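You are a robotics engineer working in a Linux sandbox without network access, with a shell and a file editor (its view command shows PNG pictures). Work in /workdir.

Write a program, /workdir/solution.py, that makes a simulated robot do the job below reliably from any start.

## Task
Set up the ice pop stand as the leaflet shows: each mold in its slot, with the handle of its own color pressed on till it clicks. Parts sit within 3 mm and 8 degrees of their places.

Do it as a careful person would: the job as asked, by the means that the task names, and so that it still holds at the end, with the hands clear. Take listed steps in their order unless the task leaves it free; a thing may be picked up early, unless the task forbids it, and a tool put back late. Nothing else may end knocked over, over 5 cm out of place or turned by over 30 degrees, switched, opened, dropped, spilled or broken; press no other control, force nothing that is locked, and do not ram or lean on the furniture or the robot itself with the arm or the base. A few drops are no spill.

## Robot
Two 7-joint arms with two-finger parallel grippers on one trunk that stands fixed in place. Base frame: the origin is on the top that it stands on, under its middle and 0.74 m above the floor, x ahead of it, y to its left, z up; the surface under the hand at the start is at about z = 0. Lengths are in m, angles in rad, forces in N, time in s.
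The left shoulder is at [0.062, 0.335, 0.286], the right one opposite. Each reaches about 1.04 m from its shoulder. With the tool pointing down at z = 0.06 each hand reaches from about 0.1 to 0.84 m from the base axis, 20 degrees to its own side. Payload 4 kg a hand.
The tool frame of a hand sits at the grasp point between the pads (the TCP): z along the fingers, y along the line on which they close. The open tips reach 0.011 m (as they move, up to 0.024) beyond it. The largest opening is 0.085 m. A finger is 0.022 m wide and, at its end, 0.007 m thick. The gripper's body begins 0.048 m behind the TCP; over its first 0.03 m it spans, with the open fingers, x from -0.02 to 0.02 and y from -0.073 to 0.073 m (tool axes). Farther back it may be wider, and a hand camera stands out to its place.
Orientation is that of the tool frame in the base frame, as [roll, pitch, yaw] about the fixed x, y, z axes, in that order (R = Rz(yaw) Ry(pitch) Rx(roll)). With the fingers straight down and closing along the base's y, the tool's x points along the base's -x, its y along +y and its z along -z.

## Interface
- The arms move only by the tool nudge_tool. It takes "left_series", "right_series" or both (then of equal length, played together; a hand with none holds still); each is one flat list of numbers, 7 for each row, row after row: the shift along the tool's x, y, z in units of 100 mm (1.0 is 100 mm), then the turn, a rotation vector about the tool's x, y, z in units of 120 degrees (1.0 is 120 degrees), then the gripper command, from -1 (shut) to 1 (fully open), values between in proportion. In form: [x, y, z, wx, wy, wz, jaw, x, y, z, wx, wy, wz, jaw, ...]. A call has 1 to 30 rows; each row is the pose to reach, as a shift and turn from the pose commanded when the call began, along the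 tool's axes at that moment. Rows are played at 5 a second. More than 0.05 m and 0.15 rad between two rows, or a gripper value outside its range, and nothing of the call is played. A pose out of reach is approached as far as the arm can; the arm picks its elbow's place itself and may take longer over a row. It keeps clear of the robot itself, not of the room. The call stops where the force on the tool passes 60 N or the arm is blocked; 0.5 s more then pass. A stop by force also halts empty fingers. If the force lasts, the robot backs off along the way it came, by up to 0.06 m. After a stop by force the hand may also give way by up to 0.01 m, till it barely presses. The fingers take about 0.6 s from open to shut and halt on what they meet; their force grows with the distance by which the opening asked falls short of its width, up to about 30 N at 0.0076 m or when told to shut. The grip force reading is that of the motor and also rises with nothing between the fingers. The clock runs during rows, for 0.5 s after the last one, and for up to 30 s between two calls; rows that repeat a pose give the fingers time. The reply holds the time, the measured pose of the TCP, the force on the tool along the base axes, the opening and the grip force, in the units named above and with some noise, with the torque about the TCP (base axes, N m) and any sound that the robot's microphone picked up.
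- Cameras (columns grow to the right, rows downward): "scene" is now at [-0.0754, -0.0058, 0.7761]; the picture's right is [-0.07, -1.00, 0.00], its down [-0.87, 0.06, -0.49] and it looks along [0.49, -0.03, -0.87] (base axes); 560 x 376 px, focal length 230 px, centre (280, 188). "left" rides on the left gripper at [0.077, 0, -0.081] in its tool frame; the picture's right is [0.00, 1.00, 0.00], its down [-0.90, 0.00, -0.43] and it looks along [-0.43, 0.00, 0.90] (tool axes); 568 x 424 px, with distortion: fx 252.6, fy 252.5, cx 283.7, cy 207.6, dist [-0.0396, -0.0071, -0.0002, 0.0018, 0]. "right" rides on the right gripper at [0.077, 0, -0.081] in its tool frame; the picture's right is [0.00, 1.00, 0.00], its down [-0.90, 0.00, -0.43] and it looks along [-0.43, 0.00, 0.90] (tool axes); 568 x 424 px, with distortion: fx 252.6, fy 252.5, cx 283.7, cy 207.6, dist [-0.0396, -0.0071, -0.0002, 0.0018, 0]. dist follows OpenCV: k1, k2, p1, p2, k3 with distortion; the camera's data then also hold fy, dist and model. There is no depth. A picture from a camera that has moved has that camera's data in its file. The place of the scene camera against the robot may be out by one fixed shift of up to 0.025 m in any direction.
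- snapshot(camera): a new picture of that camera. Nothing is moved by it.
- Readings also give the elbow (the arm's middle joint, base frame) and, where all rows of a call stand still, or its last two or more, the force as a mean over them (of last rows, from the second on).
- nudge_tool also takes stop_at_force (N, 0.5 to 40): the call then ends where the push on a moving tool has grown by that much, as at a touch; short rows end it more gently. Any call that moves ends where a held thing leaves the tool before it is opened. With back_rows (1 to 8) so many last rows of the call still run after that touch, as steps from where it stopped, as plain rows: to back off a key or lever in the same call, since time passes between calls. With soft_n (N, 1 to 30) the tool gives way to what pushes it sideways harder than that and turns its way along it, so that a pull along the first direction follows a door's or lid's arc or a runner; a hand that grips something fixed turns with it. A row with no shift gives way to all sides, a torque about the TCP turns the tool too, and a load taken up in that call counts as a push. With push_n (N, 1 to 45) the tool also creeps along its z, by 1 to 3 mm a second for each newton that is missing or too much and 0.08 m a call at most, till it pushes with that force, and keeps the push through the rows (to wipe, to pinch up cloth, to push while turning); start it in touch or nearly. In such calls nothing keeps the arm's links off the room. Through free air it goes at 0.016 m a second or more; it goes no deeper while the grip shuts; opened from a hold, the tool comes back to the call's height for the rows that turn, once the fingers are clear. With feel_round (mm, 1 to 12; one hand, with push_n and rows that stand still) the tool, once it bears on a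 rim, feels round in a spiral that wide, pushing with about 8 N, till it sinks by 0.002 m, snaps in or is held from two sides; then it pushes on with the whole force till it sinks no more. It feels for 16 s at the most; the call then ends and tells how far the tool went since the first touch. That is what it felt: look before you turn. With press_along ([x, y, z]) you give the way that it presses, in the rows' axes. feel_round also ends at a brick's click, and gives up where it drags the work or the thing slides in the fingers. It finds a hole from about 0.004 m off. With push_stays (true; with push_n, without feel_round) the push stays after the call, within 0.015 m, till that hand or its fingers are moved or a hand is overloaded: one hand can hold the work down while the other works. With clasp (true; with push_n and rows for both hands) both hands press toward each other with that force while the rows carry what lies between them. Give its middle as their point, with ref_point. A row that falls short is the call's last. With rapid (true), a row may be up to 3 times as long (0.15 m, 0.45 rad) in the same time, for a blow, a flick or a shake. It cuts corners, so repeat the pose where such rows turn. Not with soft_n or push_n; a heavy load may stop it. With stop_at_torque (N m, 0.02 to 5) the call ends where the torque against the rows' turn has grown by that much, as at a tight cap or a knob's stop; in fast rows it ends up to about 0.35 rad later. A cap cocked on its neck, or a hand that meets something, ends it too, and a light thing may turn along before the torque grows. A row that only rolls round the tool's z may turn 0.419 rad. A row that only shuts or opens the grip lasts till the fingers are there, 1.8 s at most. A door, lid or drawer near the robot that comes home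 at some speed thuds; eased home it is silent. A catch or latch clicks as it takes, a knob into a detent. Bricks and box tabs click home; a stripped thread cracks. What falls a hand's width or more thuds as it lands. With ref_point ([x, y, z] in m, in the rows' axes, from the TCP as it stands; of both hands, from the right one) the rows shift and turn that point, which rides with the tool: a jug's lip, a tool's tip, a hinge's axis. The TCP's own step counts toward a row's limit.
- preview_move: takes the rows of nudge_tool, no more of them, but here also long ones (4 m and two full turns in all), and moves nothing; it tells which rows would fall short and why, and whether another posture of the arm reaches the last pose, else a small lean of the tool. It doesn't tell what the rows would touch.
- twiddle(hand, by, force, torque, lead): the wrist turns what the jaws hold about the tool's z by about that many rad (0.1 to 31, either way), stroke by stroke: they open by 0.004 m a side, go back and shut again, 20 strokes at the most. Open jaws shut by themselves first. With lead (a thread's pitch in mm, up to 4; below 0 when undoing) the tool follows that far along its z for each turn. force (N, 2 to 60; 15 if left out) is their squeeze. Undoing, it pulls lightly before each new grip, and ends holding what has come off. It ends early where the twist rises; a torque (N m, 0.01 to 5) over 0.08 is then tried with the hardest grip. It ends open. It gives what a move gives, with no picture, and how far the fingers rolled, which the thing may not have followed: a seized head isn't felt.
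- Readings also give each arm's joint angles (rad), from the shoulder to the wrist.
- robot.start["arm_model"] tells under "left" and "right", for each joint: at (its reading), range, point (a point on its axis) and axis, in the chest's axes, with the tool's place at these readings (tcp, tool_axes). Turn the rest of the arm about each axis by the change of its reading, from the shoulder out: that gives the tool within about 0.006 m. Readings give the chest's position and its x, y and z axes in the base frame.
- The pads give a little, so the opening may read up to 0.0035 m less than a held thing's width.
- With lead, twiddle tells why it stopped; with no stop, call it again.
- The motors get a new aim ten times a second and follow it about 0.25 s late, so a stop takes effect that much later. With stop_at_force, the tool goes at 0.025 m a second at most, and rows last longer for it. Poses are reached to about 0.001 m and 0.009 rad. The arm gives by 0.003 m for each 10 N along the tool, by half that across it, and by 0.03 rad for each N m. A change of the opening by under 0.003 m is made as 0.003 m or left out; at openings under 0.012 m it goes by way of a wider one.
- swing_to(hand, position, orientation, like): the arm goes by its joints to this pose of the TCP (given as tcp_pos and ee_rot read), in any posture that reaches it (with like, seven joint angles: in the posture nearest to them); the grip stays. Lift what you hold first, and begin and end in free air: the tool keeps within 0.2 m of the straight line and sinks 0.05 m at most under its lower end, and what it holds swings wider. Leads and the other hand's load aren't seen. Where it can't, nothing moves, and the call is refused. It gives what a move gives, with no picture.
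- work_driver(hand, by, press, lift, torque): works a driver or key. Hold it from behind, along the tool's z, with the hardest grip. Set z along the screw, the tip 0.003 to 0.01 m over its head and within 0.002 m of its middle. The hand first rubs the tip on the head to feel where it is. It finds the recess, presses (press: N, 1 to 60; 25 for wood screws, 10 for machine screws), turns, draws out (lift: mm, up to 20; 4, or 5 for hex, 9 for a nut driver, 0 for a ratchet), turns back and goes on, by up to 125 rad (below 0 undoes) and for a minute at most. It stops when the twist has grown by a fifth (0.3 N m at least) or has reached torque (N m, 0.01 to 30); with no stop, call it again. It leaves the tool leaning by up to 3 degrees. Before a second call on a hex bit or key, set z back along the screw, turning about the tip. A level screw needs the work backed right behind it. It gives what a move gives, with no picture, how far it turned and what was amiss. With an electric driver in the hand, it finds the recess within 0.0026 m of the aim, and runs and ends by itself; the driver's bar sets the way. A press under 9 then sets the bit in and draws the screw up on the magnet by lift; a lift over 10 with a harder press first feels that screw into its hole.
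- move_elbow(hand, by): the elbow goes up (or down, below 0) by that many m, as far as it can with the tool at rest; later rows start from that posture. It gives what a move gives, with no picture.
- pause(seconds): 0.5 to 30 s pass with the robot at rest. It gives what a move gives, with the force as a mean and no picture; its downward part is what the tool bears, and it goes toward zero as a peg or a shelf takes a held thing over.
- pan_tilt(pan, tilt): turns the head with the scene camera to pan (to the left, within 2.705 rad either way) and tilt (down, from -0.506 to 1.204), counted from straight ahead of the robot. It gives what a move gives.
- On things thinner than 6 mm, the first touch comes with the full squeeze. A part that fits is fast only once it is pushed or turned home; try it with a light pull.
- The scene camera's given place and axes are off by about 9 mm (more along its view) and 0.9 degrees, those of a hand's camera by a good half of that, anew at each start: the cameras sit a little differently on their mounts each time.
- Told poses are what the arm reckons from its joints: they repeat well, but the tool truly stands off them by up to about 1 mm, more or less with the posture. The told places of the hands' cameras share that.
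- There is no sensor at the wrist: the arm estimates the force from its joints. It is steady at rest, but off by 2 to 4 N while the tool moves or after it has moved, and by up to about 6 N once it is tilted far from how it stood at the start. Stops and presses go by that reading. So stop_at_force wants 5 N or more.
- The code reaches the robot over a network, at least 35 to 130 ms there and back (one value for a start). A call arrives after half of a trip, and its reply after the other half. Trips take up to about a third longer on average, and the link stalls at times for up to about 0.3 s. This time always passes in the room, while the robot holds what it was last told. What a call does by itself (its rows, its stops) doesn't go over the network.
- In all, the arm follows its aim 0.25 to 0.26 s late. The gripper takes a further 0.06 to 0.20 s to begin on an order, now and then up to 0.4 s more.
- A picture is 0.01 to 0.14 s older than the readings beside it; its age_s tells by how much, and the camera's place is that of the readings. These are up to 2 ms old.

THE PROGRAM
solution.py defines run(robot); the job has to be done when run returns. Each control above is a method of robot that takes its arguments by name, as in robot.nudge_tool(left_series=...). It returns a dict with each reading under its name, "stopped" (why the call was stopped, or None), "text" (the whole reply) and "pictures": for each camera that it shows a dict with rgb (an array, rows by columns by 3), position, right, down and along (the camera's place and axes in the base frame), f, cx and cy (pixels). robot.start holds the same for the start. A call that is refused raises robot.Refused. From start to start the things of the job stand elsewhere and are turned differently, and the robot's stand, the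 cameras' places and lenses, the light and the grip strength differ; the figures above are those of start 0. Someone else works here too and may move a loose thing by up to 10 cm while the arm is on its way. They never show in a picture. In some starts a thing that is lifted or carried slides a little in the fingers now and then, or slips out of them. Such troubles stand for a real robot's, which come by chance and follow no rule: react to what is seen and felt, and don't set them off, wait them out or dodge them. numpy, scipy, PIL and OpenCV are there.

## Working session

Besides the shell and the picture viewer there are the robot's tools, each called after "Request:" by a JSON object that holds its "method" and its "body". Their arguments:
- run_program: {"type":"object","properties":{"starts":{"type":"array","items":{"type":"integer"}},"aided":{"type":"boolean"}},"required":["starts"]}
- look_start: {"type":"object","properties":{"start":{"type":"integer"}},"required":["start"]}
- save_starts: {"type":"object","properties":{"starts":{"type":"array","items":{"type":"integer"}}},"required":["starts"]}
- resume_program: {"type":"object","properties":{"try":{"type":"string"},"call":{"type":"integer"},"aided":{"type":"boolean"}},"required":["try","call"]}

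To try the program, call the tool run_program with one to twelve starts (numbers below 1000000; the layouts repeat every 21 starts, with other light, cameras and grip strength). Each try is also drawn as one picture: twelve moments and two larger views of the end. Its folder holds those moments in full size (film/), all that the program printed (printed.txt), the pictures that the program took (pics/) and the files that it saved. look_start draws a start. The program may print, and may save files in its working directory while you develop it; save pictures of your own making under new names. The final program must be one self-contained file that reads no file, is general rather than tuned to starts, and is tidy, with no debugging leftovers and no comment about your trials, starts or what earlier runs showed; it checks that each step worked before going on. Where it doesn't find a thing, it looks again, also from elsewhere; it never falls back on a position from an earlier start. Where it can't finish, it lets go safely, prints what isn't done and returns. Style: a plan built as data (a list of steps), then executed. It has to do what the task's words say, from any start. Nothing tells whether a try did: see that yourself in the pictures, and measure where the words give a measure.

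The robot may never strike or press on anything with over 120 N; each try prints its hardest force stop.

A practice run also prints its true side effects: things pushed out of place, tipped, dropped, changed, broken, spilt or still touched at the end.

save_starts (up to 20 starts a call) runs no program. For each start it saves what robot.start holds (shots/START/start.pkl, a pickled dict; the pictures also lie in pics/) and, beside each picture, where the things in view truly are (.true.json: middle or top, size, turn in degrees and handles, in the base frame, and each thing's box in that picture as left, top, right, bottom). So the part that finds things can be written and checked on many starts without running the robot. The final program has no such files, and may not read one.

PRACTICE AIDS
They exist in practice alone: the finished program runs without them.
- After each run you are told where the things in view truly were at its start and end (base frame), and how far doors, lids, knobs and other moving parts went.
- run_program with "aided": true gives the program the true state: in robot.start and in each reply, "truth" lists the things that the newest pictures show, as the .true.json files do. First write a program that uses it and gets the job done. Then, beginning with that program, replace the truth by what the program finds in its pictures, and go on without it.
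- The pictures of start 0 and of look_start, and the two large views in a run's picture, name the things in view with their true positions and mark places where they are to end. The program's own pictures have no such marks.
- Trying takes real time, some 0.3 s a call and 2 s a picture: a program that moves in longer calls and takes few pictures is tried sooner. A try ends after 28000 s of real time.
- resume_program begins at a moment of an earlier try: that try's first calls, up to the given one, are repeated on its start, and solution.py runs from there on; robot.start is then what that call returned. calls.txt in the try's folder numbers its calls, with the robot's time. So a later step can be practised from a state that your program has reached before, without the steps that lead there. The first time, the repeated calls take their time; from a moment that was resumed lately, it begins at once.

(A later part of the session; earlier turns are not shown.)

Request:
{"method": "run_program", "body": {"starts": [1,3,4], "aided": true}}

```text
start 1: the program ran to its end; ended at 520 s after 247 calls; force stops 0; side effects: none; picture: runs/010_start1/film.png
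truly, at the start (base frame, m): ice pop mold middle [0.372, 0.46, 0.045], turned -90.0 degrees; ice pop mold middle [0.288, 0.46, 0.045], turned -90.0 degrees; ice pop mold middle [0.372, 0.284, 0.045], turned -90.0 degrees; ice pop mold middle [0.178, 0.313, 0.041], turned 155.0 degrees; ice pop mold middle [0.339, 0.353, 0.045], turned -88.0 degrees; ice pop handle middle [0.379, -0.216, 0.055], turned -88.0 degrees; ice pop handle middle [0.268, -0.361, 0.019], turned 1.0 degrees; ice pop handle middle [0.294, -0.265, 0.022], turned -137.0 degrees; ice pop handle middle [0.391, -0.335, 0.023], turned 164.0 degrees; ice pop handle middle [0.329, -0.107, 0.023], turned -12.0 degrees; ice pop handle middle [0.132, -0.134, 0.019], turned 41.0 degrees; leaflet middle [0.577, 0.137, 0.133], turned -81.0 degrees; parts tray middle [0.337, -0.217, 0.018], turned -88.0 degrees; parts tray middle [0.33, 0.372, 0.007], turned -90.0 degrees; ice pop stand middle [0.315, 0.087, 0.024], turned -90.0 degrees
truly, at the end (base frame, m): ice pop mold middle [0.346, 0.159, 0.049], turned -90.0 degrees; ice pop mold middle [0.346, 0.086, 0.051], turned -90.0 degrees; ice pop mold middle [0.372, 0.284, 0.045], turned -90.0 degrees; ice pop mold middle [0.403, -0.053, 0.011], turned -96.0 degrees; ice pop mold middle [0.283, 0.087, 0.049], turned -90.0 degrees; ice pop mold middle [0.284, 0.015, 0.049], turned -89.0 degrees; ice pop handle middle [0.379, -0.216, 0.055], turned -88.0 degrees; ice pop handle middle [0.268, -0.361, 0.019], turned 1.0 degrees; ice pop handle middle [0.294, -0.265, 0.022], turned -137.0 degrees; ice pop handle middle [0.391, -0.335, 0.023], turned 164.0 degrees; ice pop handle middle [0.324, -0.106, 0.023], turned -11.0 degrees; ice pop handle middle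 [0.132, -0.134, 0.019], turned 41.0 degrees; parts tray middle [0.337, -0.217, 0.018], turned -88.0 degrees; ice pop stand middle [0.315, 0.087, 0.024], turned -90.0 degrees; leaflet middle [0.577, 0.137, 0.133], turned -81.0 degrees; parts tray middle [0.33, 0.372, 0.007], turned -90.0 degrees
put the front row's molds in: moved: green mold
put the front row's molds in: the green mold cannot be gripped
put the front row's molds in: the green mold cannot be gripped
put the front row's molds in: the green mold cannot be gripped
put the front row's molds in: the green mold cannot be gripped
not done: put the front row's molds in

start 3: the program ran to its end; ended at 722 s after 453 calls; force stops 0; side effects: pops handle green is still touched; picture: runs/010_start3/film.png
truly, at the start (base frame, m): ice pop mold middle [0.372, 0.46, 0.045], turned -90.0 degrees; ice pop mold middle [0.169, 0.378, 0.041], turned -94.0 degrees; ice pop mold middle [0.332, 0.281, 0.045], turned 90.0 degrees; ice pop mold middle [0.279, 0.408, 0.045], turned -176.0 degrees; ice pop mold middle [0.165, 0.285, 0.041], turned 176.0 degrees; ice pop mold middle [0.372, 0.372, 0.045], turned -90.0 degrees; ice pop handle middle [0.372, -0.198, 0.055], turned -90.0 degrees; ice pop handle middle [0.257, -0.358, 0.019], turned -60.0 degrees; ice pop handle middle [0.221, -0.199, 0.014], turned 109.0 degrees; ice pop handle middle [0.308, -0.212, 0.023], turned 124.0 degrees; ice pop handle middle [0.351, -0.135, 0.023], turned 11.0 degrees; ice pop handle middle [0.212, -0.118, 0.019], turned 175.0 degrees; leaflet middle [0.576, 0.07, 0.133], turned -82.0 degrees; parts tray middle [0.33, -0.198, 0.018], turned -90.0 degrees; parts tray middle [0.33, 0.372, 0.007], turned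 -90.0 degrees; ice pop stand middle [0.315, 0.087, 0.024], turned -90.0 degrees
truly, at the end (base frame, m): ice pop mold middle [0.346, 0.16, 0.049], turned -90.0 degrees; ice pop mold middle [0.346, 0.088, 0.049], turned 90.0 degrees; ice pop mold middle [0.345, 0.016, 0.049], turned 90.0 degrees; ice pop mold middle [0.284, 0.16, 0.049], turned 90.0 degrees; ice pop mold middle [0.284, 0.088, 0.049], turned -90.0 degrees; ice pop mold middle [0.284, 0.016, 0.049], turned 90.0 degrees; ice pop handle middle [0.346, 0.16, 0.086], turned -91.0 degrees; ice pop handle middle [0.346, 0.088, 0.086], turned 90.0 degrees; ice pop handle middle [0.345, 0.016, 0.086], turned 90.0 degrees; ice pop handle middle [0.309, -0.211, 0.154], turned 124.0 degrees; ice pop handle middle [0.284, 0.088, 0.086], turned 90.0 degrees; ice pop handle middle [0.284, 0.016, 0.086], turned 90.0 degrees; parts tray middle [0.33, -0.198, 0.018], turned -90.0 degrees; ice pop stand middle [0.315, 0.088, 0.024], turned -90.0 degrees; leaflet middle [0.579, 0.068, 0.133], turned -83.0 degrees
put the front row's molds in: the left arm did not arrive: stopped (left hand): the held thing left the tool; the commanded pose is now the measured one
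put the front row's molds in: the purple mold is not in the hand
put the front row's molds in: the fingers met something
press the front row's handles on: no way to pass the green handle to the other hand
press the front row's handles on: no way to pass the green handle to the other hand
press the front row's handles on: no way to pass the green handle to the other hand
press the front row's handles on: no way to pass the green handle to the other hand
press the front row's handles on: no way to pass the green handle to the other hand
not done: press the front row's handles on

start 4: the program ran to its end; ended at 540 s after 270 calls; force stops 0; side effects: pops handle yellow is still touched; picture: runs/010_start4/film.png
truly, at the start (base frame, m): ice pop mold middle [0.374, 0.277, 0.045], turned -91.0 degrees; ice pop mold middle [0.265, 0.302, 0.045], turned 74.0 degrees; ice pop mold middle [0.33, 0.1, 0.045], turned 180.0 degrees; ice pop mold middle [0.125, 0.141, 0.041], turned -157.0 degrees; ice pop mold middle [0.288, 0.191, 0.045], turned -91.0 degrees; ice pop mold middle [0.372, 0.189, 0.045], turned -91.0 degrees; ice pop handle middle [0.344, -0.296, 0.023], turned -83.0 degrees; ice pop handle middle [0.288, -0.486, 0.055], turned -90.0 degrees; ice pop handle middle [0.233, -0.578, 0.019], turned -105.0 degrees; ice pop handle middle [0.385, -0.552, 0.017], turned 164.0 degrees; ice pop handle middle [0.303, -0.417, 0.023], turned 6.0 degrees; ice pop handle middle [0.22, -0.421, 0.019], turned -39.0 degrees; parts tray middle [0.33, -0.398, 0.018], turned -90.0 degrees; leaflet middle [0.579, -0.162, 0.133], turned -82.0 degrees; ice pop stand middle [0.315, -0.113, 0.024], turned -90.0 degrees; parts tray middle [0.33, 0.19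, 0.007], turned -91.0 degrees
truly, at the end (base frame, m): ice pop mold middle [0.347, -0.045, 0.049], turned -91.0 degrees; ice pop mold middle [0.345, -0.117, 0.049], turned 89.0 degrees; ice pop mold middle [0.327, 0.101, 0.045], turned -179.0 degrees; ice pop mold middle [0.284, -0.044, 0.049], turned 89.0 degrees; ice pop mold middle [0.284, -0.116, 0.049], turned -91.0 degrees; ice pop mold middle [0.281, -0.187, 0.049], turned -91.0 degrees; ice pop handle middle [0.344, -0.296, 0.023], turned -83.0 degrees; ice pop handle middle [0.288, -0.486, 0.055], turned -90.0 degrees; ice pop handle middle [0.232, -0.578, 0.155], turned -104.0 degrees; ice pop handle middle [0.385, -0.552, 0.017], turned 164.0 degrees; ice pop handle middle [0.303, -0.417, 0.023], turned 6.0 degrees; ice pop handle middle [0.22, -0.421, 0.019], turned -39.0 degrees; parts tray middle [0.33, -0.398, 0.018], turned -90.0 degrees; parts tray middle [0.325, 0.191, 0.007], turned -90.0 degrees
truly, parts that move: tall freezer door turns from 0 (shut) to 112 (open) degrees: 0 at the start, 0 to 0 on the way, 0 at the end
put the front row's molds in: the purple mold is not in the hand
put the front row's molds in: moved: green mold
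press the back row's handles on: swing_to was refused: it found no way there; nothing moved
press the back row's handles on: swing_to was refused: it found no way there; nothing moved
press the back row's handles on: swing_to was refused: it found no way there; nothing moved
press the back row's handles on: swing_to was refused: it found no way there; nothing moved
press the back row's handles on: swing_to was refused: it found no way there; nothing moved
not done: press the back row's handles on
```

```bash
cd /workdir && ls runs/010_start3; cut -c1-260 runs/010_start3/notes.txt | grep -v "around" | head -230
```

```text
calls.pkl
calls.txt
film
film.png
notes.txt
pics
printed.txt
solution.py
[16 2] calibrated left [3.3 0.3 2.5 0.1 0.4 0.4] [315.   87.2   0.4] [1.  0.8 0.9 1.  1. ]
[27 3] calibrated right [ 5.2 -1.   2.5  0.  -0.  -0.2] [315.3  86.8   0.1] [0.9 1.  0.8 1.  1. ]
[29 4] leaflet [0.6 0.1 7.1] ['red', 'orange', 'yellow', 'green', 'blue', 'purple'] 0.5248609
[35 4] tray [ 0.3 -0.2  0.1] 0.83227193
[35 5] search red mold [ 373.3 -198.6   38.2] [-0.   0.1  1. ] 0.41 [22 19 38]
[35 5] search orange mold [ 256.2 -349.8   27.6] [0.6 0.5 0.6] 0.32 [24 17 19]
[35 5] search yellow mold [ 224.2 -199.8   24.1] [0.7 0.3 0.6] 0.32 [17 19 32]
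[35 5] search green mold [ 303.7 -213.4   32.7] [0.8 0.4 0.4] 0.28 [29 23 13]
[35 6] search purple mold [ 220.1 -108.1   25.9] [ 0.3 -0.6  0.7] 0.31 [15 13 32]
[35 6] search red handle [ 372.3 -197.9   55.7] [-0.  0.  1.] 0.95 [60 73 65]
[35 6] search orange handle [ 257.7 -357.8   20.4] [-0.8 -0.5 -0.3] 0.88 [67 58 61]
[35 6] search yellow handle [ 222.1 -199.3   15.9] [0.9 0.3 0.3] 0.9 [90 51 83]
[35 6] search green handle [ 308.2 -212.1   23.3] [ 0.8  0.5 -0.2] 0.8 [83 60 87]
[35 6] search blue handle [ 351.1 -135.2   24.2] [ 0.2 -0.9 -0.3] 0.77 [59 77 77]
[35 6] search purple handle [ 212.3 -118.8   20.1] [ 0.1  0.9 -0.3] 0.93 [ 69  70 110]
[41 7] tray [0.3 0.4 0.4] 0.5428849
[41 7] search red mold [371.2 460.9  45.4] [ 0. -0.  1.] 0.84 [79 61 45]
[41 7] search orange mold [169.1 377.3  41.9] [-0. -0.  1.] 0.85 [58 76 65]
[41 8] search yellow mold [332.1 281.2  46.3] [0. 0. 1.] 0.75 [36 52 77]
[41 8] search green mold [278.5 407.8  45.9] [-0.  0.  1.] 0.91 [63 62 62]
[41 8] search blue mold [164.9 284.2  41.6] [0. 0. 1.] 0.81 [51 68 93]
[41 8] search purple mold [373.1 373.2  46. ] [-0. -0.  1.] 0.85 [64 50 50]
[41 8] pick yellow mold left 0.6 width 0.026000000000000002 at [ 0.  -0.  42.6] tool z [-0. -0. -1.]
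[48 9]   down None [ 0.3  0.3 -0.1 -0.2  0.3  0.3]
[49 9]   shut 25.5 33.1
[52 9]   hold yellow mold [ 0.1  0.3  0.5  0.3 -1.6 -0.3] 0.89 [83] 25.5
[54 9]   hold yellow mold [-0.4 -0.4  0.   0.2  1.  -0.3] 0.74 [84] 25.5
[54 9]   stand [-1.2 -0.1  0.  -0.   0.   0.4] 0.94 [153]
[56 9]   hold yellow mold [-1.  -0.4  0.3  0.1 -0.7  0.3] 0.74 [82] 25.5
[56 9]   stand [ 0.1  0.9  0.   0.   0.  -0.3] 0.94 [159]
[58 9]   seat stopped in row 12 (left hand): the force on the tool changed by as much as was asked; the commanded pose now lies on the row's line, as far along as the tool got [ 1.  -0.2  5.2  0.2 -0.2 -0.2] [-0.2 -1.1 -0.1] clock: 123.4 []
[62 9]   after [ 0.9 -0.2  5.4  0.1 -0.   0.3] 0.83 [54]
[62 10] pick orange mold left 3.8 width 0.026000000000000002 at [-5.6  0.  40.8] tool z [-0.  -0.6 -0.8]
[70 10]   down None [-0.5 -0.1 -0.   0.1 -0.1  0.2]
[71 10]   shut 25.5 32.5
[74 10]   hold orange mold [ 0.5 -0.1 -3.6 -0.8  3.8  0.4] 0.75 [104] 25.5
[78 10]   hold orange mold [-0.6  0.8  0.8  0.5 -0.7  0.1] 0.78 [106] 25.5
[78 10]   stand [ 1.  -0.9 -0.  -0.  -0.   0. ] 0.95 [182]
[80 10]   hold orange mold [-0.7 -0.5  1.   0.1 -1.3 -0.1] 0.81 [98] 25.5
[80 10]   stand [-0.2  0.1 -0.  -0.  -0.   0. ] 0.94 [157]
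[82 10]   seat stopped in row 12 (left hand): the force on the tool changed by as much as was asked; the commanded pose now lies on the row's line, as far along as the tool got [ 0.1 -0.5  4.8 -0.3  0.1 -0.2] [ 0.5 -1.4 -0.1] clock: 156.9 []
[86 10]   after [ 0.7  1.   5.2 -1.7 -0.   0.8] 0.7 [82]
[86 11] pick red mold left 0.8 width 0.026000000000000002 at [-0.   0.  42.6] tool z [-0. -0. -1.]
[93 11]   down None [-0.2 -0.3  0.1  0.1  0.2 -0. ]
[94 11]   shut 25.5 32.6
[97 11]   hold red mold [ 0.2 -0.3  0.  -0.1 -0.9  0.2] 0.85 [82] 25.5
[99 11]   hold red mold [-0.   0.1 -0.1 -0.1 -0.7 -0.1] 0.88 [82] 25.5
[99 11]   stand [0.2 1.1 0.  0.  0.  0.3] 0.94 [153]
[101 11]   hold red mold [-0.3 -0.2  0.  -0.2  0.3 -0.5] 0.87 [83] 25.5
[101 11]   stand [ 0.1 -0.2  0.  -0.  -0.  -0. ] 0.92 [122]
[103 11]   seat stopped in row 12 (left hand): the force on the tool changed by as much as was asked; the commanded pose now lies on the row's line, as far along as the tool got [ 0.1  1.   5.8  0.2 -0.2 -0.2] [-0.2  0.1  0.1] clock: 186.7 []
[107 11]   after [-0.2  1.1  5.4  0.3 -0.1 -0.7] 0.83 [56]
[107 12] pick purple mold left 0.5 width 0.026000000000000002 at [ 0.  -0.  42.6] tool z [ 0.  0. -1.]
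[114 12]   down None [ 0.4  0.1  0.3 -0.   0.1  0.3]
[115 13]   shut 25.5 32.9
[118 13]   hold purple mold [ 0.2  0.  -0.1  0.2 -1.6 -0.6] 0.82 [82] 25.5
[119 13] !! put the front row's molds in: the left arm did not arrive: stopped (left hand): the held thing left the tool; the commanded pose is now the measured one
[121 13] !! put the front row's molds in: the purple mold is not in the hand
[133 14] search purple mold [441.8 269.4  32.7] [-0.3  0.4 -0.9] 0.52 [40  0 16]
[139 15] search purple mold [462.8 298.6  12.1] [0.9 0.4 0. ] 0.9 [95 95 95]
[139 15] pick purple mold left 5.5 width 0.0415 at [  0.   17.  -10.8] tool z [ 0.1  0.1 -1. ]
[146 15]   down stopped in row 6 (left hand): the force on the tool changed by as much as was asked; the commanded pose now lies on the row's line, as far along as the tool got [-1.5 -0.5 17.9  0.   0.1 -0.2]
[146 15] !! put the front row's molds in: the fingers met something
[148 16] pick purple mold left 6.4 width 0.04 at [  0.   17.2 -24.8] tool z [ 0.1  0.1 -1. ]
[155 16]   down None [-1.  -0.9  1.2 -0.1 -0.  -0.1]
[156 16]   shut 40.5 33.1
[159 16]   hold purple mold [-1.2 -0.4  1.   0.3 -0.5  0.3] 0.76 [105] 40.5
[159 16] hand over at [0.4 0.  0.2] [-0.2 -0.9 -0.3] [ 0.6  0.2 -0.8] 0 0.026000000000000002
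[165 16]   hold purple mold [-1.5 -0.8  2.1  0.3 -1.   0.1] 0.79 [107  83] 40.5
[168 17]   hold purple mold [ 0.1 -0.1 -0.   0.1 -0.   0.1] 0.8 [107  96] 40.5
[170 17]   in None [ 0.8 -0.1  0.  -0.  -0.2  0. ]
[171 17]   shut 25.5 [-3.1 -0.6 -1.7] [-2.2  0.4 -1.1]
[175 17]   hold purple mold [ 0.2  0.1 -0.1  0.2  0.1  0.1] 0.89 [107  83] 25.5
[178 17]   hold purple mold [ 1.8 -0.3 -1.6  0.4  0.8  0.1] 0.77 [81] 25.5
[178 17]   stand [-0.2 -0.   0.   0.  -0.  -0.5] 0.93 [127]
[180 17]   hold purple mold [-0.6 -0.5  0.4  0.2 -1.1 -0. ] 0.72 [85] 25.5
[180 17]   stand [-0.2 -0.1 -0.  -0.  -0.  -0.1] 0.88 [82]
[182 17]   seat stopped in row 12 (right hand): the force on the tool changed by as much as was asked; the commanded pose now lies on the row's line, as far along as the tool got [ 0.1  0.8  5.6  0.1 -0.   0.1] [-0.2  1.2  1.3] clock: 313.1 []
[186 17]   after [ 0.7  0.2  5.7  1.2  0.3 -0.2] 0.82 [57]
[186 18] pick blue mold right 1.0 width 0.026000000000000002 at [-2.   0.  42.4] tool z [-0.2  0.  -1. ]
[194 18]   down None [-0.6 -0.2 -0.3  0.1 -0.2  0. ]
[195 18]   shut 25.5 33.3
[198 18]   hold blue mold [-0.6  0.1 -4.1  0.2 -0.9  0.1] 0.9 [91] 25.3
[200 18]   hold blue mold [ 0.3  0.2 -0.5  0.4 -0.2 -0.1] 0.82 [90] 25.3
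[200 18]   stand [ 0.4  0.2  0.   0.  -0.   0.3] 0.89 [107]
[202 18]   hold blue mold [-0.1 -0.1 -0.2 -0.1  0.6 -0.1] 0.89 [92] 25.3
[202 18]   stand [ 0.1  0.   0.  -0.  -0.  -0.1] 0.84 [73]
[204 18]   seat stopped in row 12 (right hand): the force on the tool changed by as much as was asked; the commanded pose now lies on the row's line, as far along as the tool got [-0.   0.7  5.6 -0.1  0.2 -0.2] [-0.3  1.7  0.8] clock: 349.8 []
[208 18]   after [ 0.   0.5  5.4  0.1  0.3 -0.5] 0.81 [62]
[208 19] pick green mold left 1.2 width 0.026000000000000002 at [-2.   0.  42.4] tool z [-0.2 -0.  -1. ]
[215 19]   down None [-0.6 -0.1  0.5  0.1 -0.   0.1]
[216 19]   shut 25.5 33.4
[219 20]   hold green mold [-0.1 -0.4 -1.  -0.1 -2.3  0.7] 0.87 [90] 25.5
[222 20]   hold green mold [ 0.6  1.1  0.2 -0.1  1.   0.1] 0.83 [90] 25.5
[222 20]   stand [ 0.1  0.6 -0.  -0.  -0.   0.6] 0.88 [76]
[224 20]   hold green mold [-1.2  0.2  0.8 -0.5 -1.  -1. ] 0.82 [90] 25.5
[224 20]   stand [ 0.5 -0.1 -0.  -0.   0.  -0.1] 0.81 [48]
[226 20]   seat stopped in row 12 (left hand): the force on the tool changed by as much as was asked; the commanded pose now lies on the row's line, as far along as the tool got [-0.2  0.4  5.  -0.   0.2  0.2] [-0.3 -0.1  0.7] clock: 378.2 []
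[230 20]   after [ 0.3  0.1  4.8  0.1 -0.1  0.4] 0.83 [59]
[230 20] pick yellow handle left 5.5 width 0.012 at [  0.   16.2 -14.7] tool z [-0. -0. -1.]
[237 21]   down None [-0.9  0.4 -1.  -0.   0.2  0. ]
[238 21]   shut 12.0 32.3
[241 21]   hold yellow handle [-0.4  0.6  0.7  0.1 -0.4 -0.1] 0.8 [39] 12.0
[241 21] hand over at [ 0.4 -0.2  0.2] [ 0.7 -0.6 -0.4] [ 0.2  0.3 -0.9] 12 0.0106
[247 21]   hold yellow handle [ 3.8 -1.4  3.7 -0.1  1.5  1.8] 0.93 [44 85] 12.0
[250 21]   hold yellow handle [ 0.  -0.1  0.1  0.1  0.5  0.1] 0.92 [45 89] 12.0
[252 21]   in None [-0.7  0.3 -0.   0.1  0.   0.2]
[253 21]   shut 9.9 [-0.3 -0.8  0.5] [-0.6  2.8 -3.8]
[257 22]   hold yellow handle [ 0.3 -0.9 -0.  -0.2 -1.1  0.1] 0.76 [97 62] 9.9
[262 22]   hold yellow handle [-0.4  0.3 -0.2 -0.4 -1.6 -0.4] 0.81 [48] 9.9
[262 22]   stand [-0.5 -1.6 -0.  -0.  -0.  -0.4] 0.89 [82]
[264 22]   hold yellow handle [ 0.2 -0.   0.4 -0.3  1.4 -0.4] 0.81 [48] 9.9
[264 22]   stand [-0.1  0.4  0.  -0.   0.   0. ] 0.84 [53]
[267 22]   hold yellow handle [ 0.3  0.1 -1.5 -0.3 -1.9 -0.2] 0.78 [44] 9.9
[267 22]   stand [-0.   0.2 -0.  -0.  -0.  -0. ] 0.82 [47]
[269 22]   seat stopped in row 5 (right hand): the force on the tool changed by as much as was asked; the commanded pose now lies on the row's line, as far along as the tool got [0.5 0.5 8.2 0.1 0.1 0.1] [ 0.3 -0.5  3.5] clock: 437.1 []
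[270 22]   press 15 stopped in row 6 (right hand): the force on the tool changed by as much as was asked; the commanded pose now lies on the row's line, as far along as the tool got [ 1.4 -0.2  7.1 -0.1 -0.2  0. ] [ 2.5 -0.6  1.4] clock: 438.9
[271 22]   press 25 stopped in row 8 (right hand): the force on the tool changed by as much as was asked; the commanded pose now lies on the row's line, as far along as the tool got [ 0.8  1.1  6.3  0.1 -0.1  0.1] [ 1.1 -1.2  2.2] clock: 441.3
[272 22]   press 35 None [ 1.   1.6  5.8  0.4 -0.4  0.3] [-3.3 -3.9 29.2] clock: 443.5
[276 22]   after [-1.2  0.1  6.   0.6 -1.5  0.1] 0.86 [61]
[276 23] pick orange handle right 5.9 width 0.012 at [  0.   10.4 -48.4] tool z [-0.4 -0.2 -0.9]
[283 23]   down None [ 0.3 -0.1 -0.6  0.3  0.   0.3]
[284 23]   shut 12.0 33.2
[287 23]   hold orange handle [ 7.8  0.2 19.4  0.  22.  -0.3] 0.85 [56] 12.0
[287 24] hand over at [0.4 0.  0.2] [-0.1  1.  -0.2] [-0.  -1.  -0.2] 0 0.0106
[293 24]   hold orange handle [ 2.6  0.  -2.4 -0.9 -6.9 -0.8] 0.76 [56 86] 12.0
[296 24]   hold orange handle [ 0.2  0.1 -0.5 -0.9 -0.8 -0.1] 0.78 [56 96] 12.0
[298 24]   in None [-0.5  0.2  0.3 -0.  -0.1  0.1]
[299 24]   shut 9.9 [-2.9  2.4 -2.9] [-1.6 -3.6  0.1]
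[303 24]   hold orange handle [-0.1  0.4 -0.3  0.9  0.8 -0.4] 0.86 [73 66] 9.9
[306 24]   hold orange handle [ 0.5 -0.7 -0.1 -0.   0.1  0.3] 0.77 [51] 9.9
[306 24]   stand [-0.7  0.   0.   0.   0.   0.1] 0.87 [69]
[308 24]   hold orange handle [-0.1 -0.4  0.1  0.3 -0.2  0.6] 0.76 [48] 9.9
[308 24]   stand [ 0.1  0.1  0.  -0.   0.   0. ] 0.86 [64]
[311 24]   hold orange handle [ 0.5  0.1  1.6 -0.2  3.9 -0.1] 0.79 [42] 9.9
[311 24]   stand [-0.5 -0.   0.   0.   0.  -0.2] 0.76 [32]
[313 24]   seat stopped in row 5 (left hand): the force on the tool changed by as much as was asked; the commanded pose now lies on the row's line, as far along as the tool got [ 1.   0.   5.6  0.4 -0.1  0.1] [-0.8 -0.2  1. ] clock: 502.0 []
[314 24]   press 15 stopped in row 6 (left hand): the force on the tool changed by as much as was asked; the commanded pose now lies on the row's line, as far along as the tool got [ 1.2  0.2  5.4  0.  -0.1  0.1] [-1.4  0.9  2.2] clock: 503.7
[315 24]   press 25 stopped in row 8 (left hand): the force on the tool changed by as much as was asked; the commanded pose now lies on the row's line, as far along as the tool got [ 0.4 -0.8  2.6 -0.1 -0.   0.1] [-1.  -0.8 -0.5] clock: 506.1
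[316 24]   press 35 None [ 1.2 -1.5  1.8 -0.6  0.  -0. ] [-5.6  2.5 30.2] clock: 508.3
[320 24]   after [ 1.  -1.2  2.2  0.5 -0.1  0.4] 0.86 [62]
[320 25] pick red handle right 0.5 width 0.0106 at [-0.  0. 40.] tool z [-0. -0. -1.]
[328 26]   down None [ 0.1  0.3 -1.1 -0.2 -0.1  0. ]
[329 26]   shut 9.9 32.4
[332 26]   hold red handle [-0.6  0.1  0.8 -0.1 -0.6  0.3] 0.83 [71] 9.9
[335 26]   hold red handle [ 0.4 -0.1  0.8  0.8  3.1 -0.7] 0.83 [56] 9.9
[335 26]   stand [ 0.6  0.9  0.   0.   0.  -0.3] 0.7 [83]
[337 26]   hold red handle [ 0.5 -0.   0.1  0.   0.3  0.2] 0.84 [54] 9.9
[337 26]   stand [-0.3 -1.   0.   0.   0.  -0. ] 0.85 [58]
[340 26]   hold red handle [ 0.  -0.4  0.3  0.1  0.5  0. ] 0.81 [49] 9.9
[340 26]   stand [0. 0. 0. 0. 0. 0.] 0.68 [21]
[342 26]   seat stopped in row 5 (right hand): the force on the tool changed by as much as was asked; the commanded pose now lies on the row's line, as far along as the tool got [ 1.2  0.4  6.2 -0.1  0.1 -0.4] [0.  0.3 3.1] clock: 542.4 []
[343 26]   press 15 stopped in row 8 (right hand): the force on the tool changed by as much as was asked; the commanded pose now lies on the row's line, as far along as the tool got [ 1.8  0.4  5.6 -0.2 -0.2 -0.3] [-0.3  0.   3.1] clock: 544.5
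[344 26]   press 25 None [ 1.4  1.4  2.7  0.3 -0.4 -0.2] [-1.5 -2.8 20.1] clock: 546.6
[345 26]   press 35 None [ 1.4  4.2 -3.1  1.1 -0.4 -0.3] [-4.3 -5.9 36.1] clock: 548.8
[349 26]   after [ 0.7  4.5 -2.1 -0.4 -0.6  0.1] 0.81 [60]
[349 27] pick purple handle left 5.1 width 0.012 at [ -0.   13.9 -21.5] tool z [-0.  -0.2 -1. ]
[358 27]   down None [-0.2 -0.1  0.2  0.   0.  -0. ]
[359 27]   shut 12.0 32.9
[362 27]   hold purple handle [ 0.4 -0.5  0.1  0.2  1.   0.1] 0.85 [208] 12.0
[362 28] hand over at [ 0.4 -0.1  0.2] [ 0.1 -0.6 -0.8] [-0.6  0.6 -0.5] 12 0.0106
[368 28]   hold purple handle [-2.3 -0.2  3.9 -0.1 -5.6  0. ] 0.79 [196  74] 12.0
[371 28]   hold purple handle [-0.1  0.1  0.1  0.1  0.4  0.1] 0.77 [197 105] 12.0
[373 28]   in None [-0.2  0.  -0.4 -0.1  0.1  0.1]
[374 28]   shut 9.9 [ 0.2 -1.5  2.8] [-1.8  0.  -3. ]
[378 28]   hold purple handle [-0.2 -0.4  0.7 -0.2  0.7 -0.1] 0.85 [119  89] 9.9
[382 28]   hold purple handle [ 1.2  0.7 -1.1  0.1  0.1  0.4] 0.81 [91] 9.9
[382 28]   stand [-0.   0.3  0.  -0.  -0.   0.1] 0.84 [52]
[384 28]   hold purple handle [-0.1  0.3 -0.4 -0.5 -0.9 -0.1] 0.86 [61] 9.9
[384 28]   stand [-0.1 -0.6  0.  -0.  -0.  -0.2] 0.83 [48]
[387 28]   hold purple handle [-0.1 -0.2  0.5 -0.1  0.4  0.1] 0.82 [55] 9.9
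[387 28]   stand [-0.1  0.5  0.  -0.  -0.   0.1] 0.81 [42]
[389 28]   seat stopped in row 5 (right hand): the force on the tool changed by as much as was asked; the commanded pose now lies on the row's line, as far along as the tool got [ 0.4  0.5  5.6  0.1  0.1 -0.1] [-0.9  0.5  0.6] clock: 615.0 []
[390 28]   press 15 stopped in row 6 (right hand): the force on the tool changed by as much as was asked; the commanded pose now lies on the row's line, as far along as the tool got [ 0.5 -0.1  4.1 -0.2  0.4 -0. ] [-0.2 -1.3  0.7] clock: 616.7
[391 28]   press 25 stopped in row 8 (right hand): the force on the tool changed by as much as was asked; the commanded pose now lies on the row's line, as far along as the tool got [ 0.5  0.8  4.1  0.1  0.1 -0.1] [-0.1 -2.   2.1] clock: 618.9
[392 28]   press 35 None [ 0.9  1.3  3.3  0.3  0.1 -0.1] [-4.6 -5.7 31.5] clock: 621.0
[396 28]   after [ 1.   0.8  3.3 -0.6 -0.   0.1] 0.88 [70]
[396 29] pick blue handle right 7.3 width 0.054 at [ 0.  -7.7  3.5] tool z [-0. -0. -1.]
[403 29]   down None [-0.2  0.1 -0.6 -0.1 -0.2 -0.2]
[404 30]   shut 54.1 33.0
[407 30]   hold blue handle [-0.6  0.7  0.6  0.1 -0.5 -0. ] 0.9 [218] 54.1
[407 30] hand over at [0.4 0.2 0.2] [-0.3  0.9 -0.3] [-0.3 -0.7 -0.7] 0 0.0106
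[413 30]   hold blue handle [-0.9  0.1 -0.1  0.2  0.5  0.1] 0.82 [213  55] 54.1
[416 30]   hold blue handle [-0.2 -0.   0.1  0.2 -0.1  0.2] 0.81 [212  65] 54.1
[418 30]   in None [-0.   0.   0.2  0.1  0.  -0.1]
[419 30]   shut 9.9 [-1.4 -0.6 -1. ] [-0.8 -2.4  0.8]
[423 30]   hold blue handle [-1.1  0.  -0.6 -0.5  1.2 -0.8] 0.77 [119  66] 9.9
[427 30]   hold blue handle [ 0.6  0.8 -0.6  1.   1.8  0.7] 0.82 [51] 9.9
[427 30]   stand [ 0.   1.   0.  -0.  -0.   0.5] 0.86 [63]
[429 30]   hold blue handle [-0.2 -0.1  0.3  0.2  0.9  0.4] 0.82 [47] 9.9
[429 30]   stand [-0.1  0.2  0.   0.   0.   0. ] 0.86 [59]
[432 31]   hold blue handle [ 0.7  0.1  0.4 -0.3  0.8 -0.5] 0.8 [41] 9.9
[432 31]   stand [ 0.4  0.   0.  -0.  -0.  -0. ] 0.72 [26]
[434 31]   seat stopped in row 5 (left hand): the force on the tool changed by as much as was asked; the commanded pose now lies on the row's line, as far along as the tool got [ 0.2 -1.7  5.1 -0.2 -0.2 -0.3] [-0.5 -0.4  2.8] clock: 684.2 []
[435 31]   press 15 stopped in row 6 (left hand): the force on the tool changed by as much as was asked; the commanded pose now lies on the row's line, as far along as the tool got [ 0.5 -2.1  4.6 -0.4 -0.4 -0.2] [ 0.3 -1.1  2.6] clock: 685.9
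[436 31]   press 25 stopped in row 8 (left hand): the force on the tool changed by as much as was asked; the commanded pose now lies on the row's line, as far along as the tool got [ 0.4 -1.5  2.3 -0.6 -0.4 -0.1] [ 1.2 -1.2 -0.1] clock: 688.3
[437 31]   press 35 None [ 0.7 -1.1 -0.3 -0.1 -0.3 -0.1] [-0.5  2.6 31. ] clock: 690.4
[441 31]   after [ 1.2  0.4  1.1 -1.3 -0.1  0. ] 0.81 [63]
[441 31] pick green handle left 5.9 width 0.012 at [  0.   13.9 -40.5] tool z [-0.1 -0.1 -1. ]
[449 32]   down None [-0.3 -0.5  0.2 -0.3 -0.1  0.3]
[450 32]   shut 12.0 32.7
[453 32]   hold green handle [ 0.4 -0.2 -0.   0.1  0.2  0.1] 0.61 [18] 12.0
[453 32] !! press the front row's handles on: no way to pass the green handle to the other hand
[453 32] !! press the front row's handles on: no way to pass the green handle to the other hand
[453 33] !! press the front row's handles on: no way to pass the green handle to the other hand
[453 33] !! press the front row's handles on: no way to pass the green handle to the other hand
[453 33] !! press the front row's handles on: no way to pass the green handle to the other hand
[453 33] !! not done: press the front row's handles on
```

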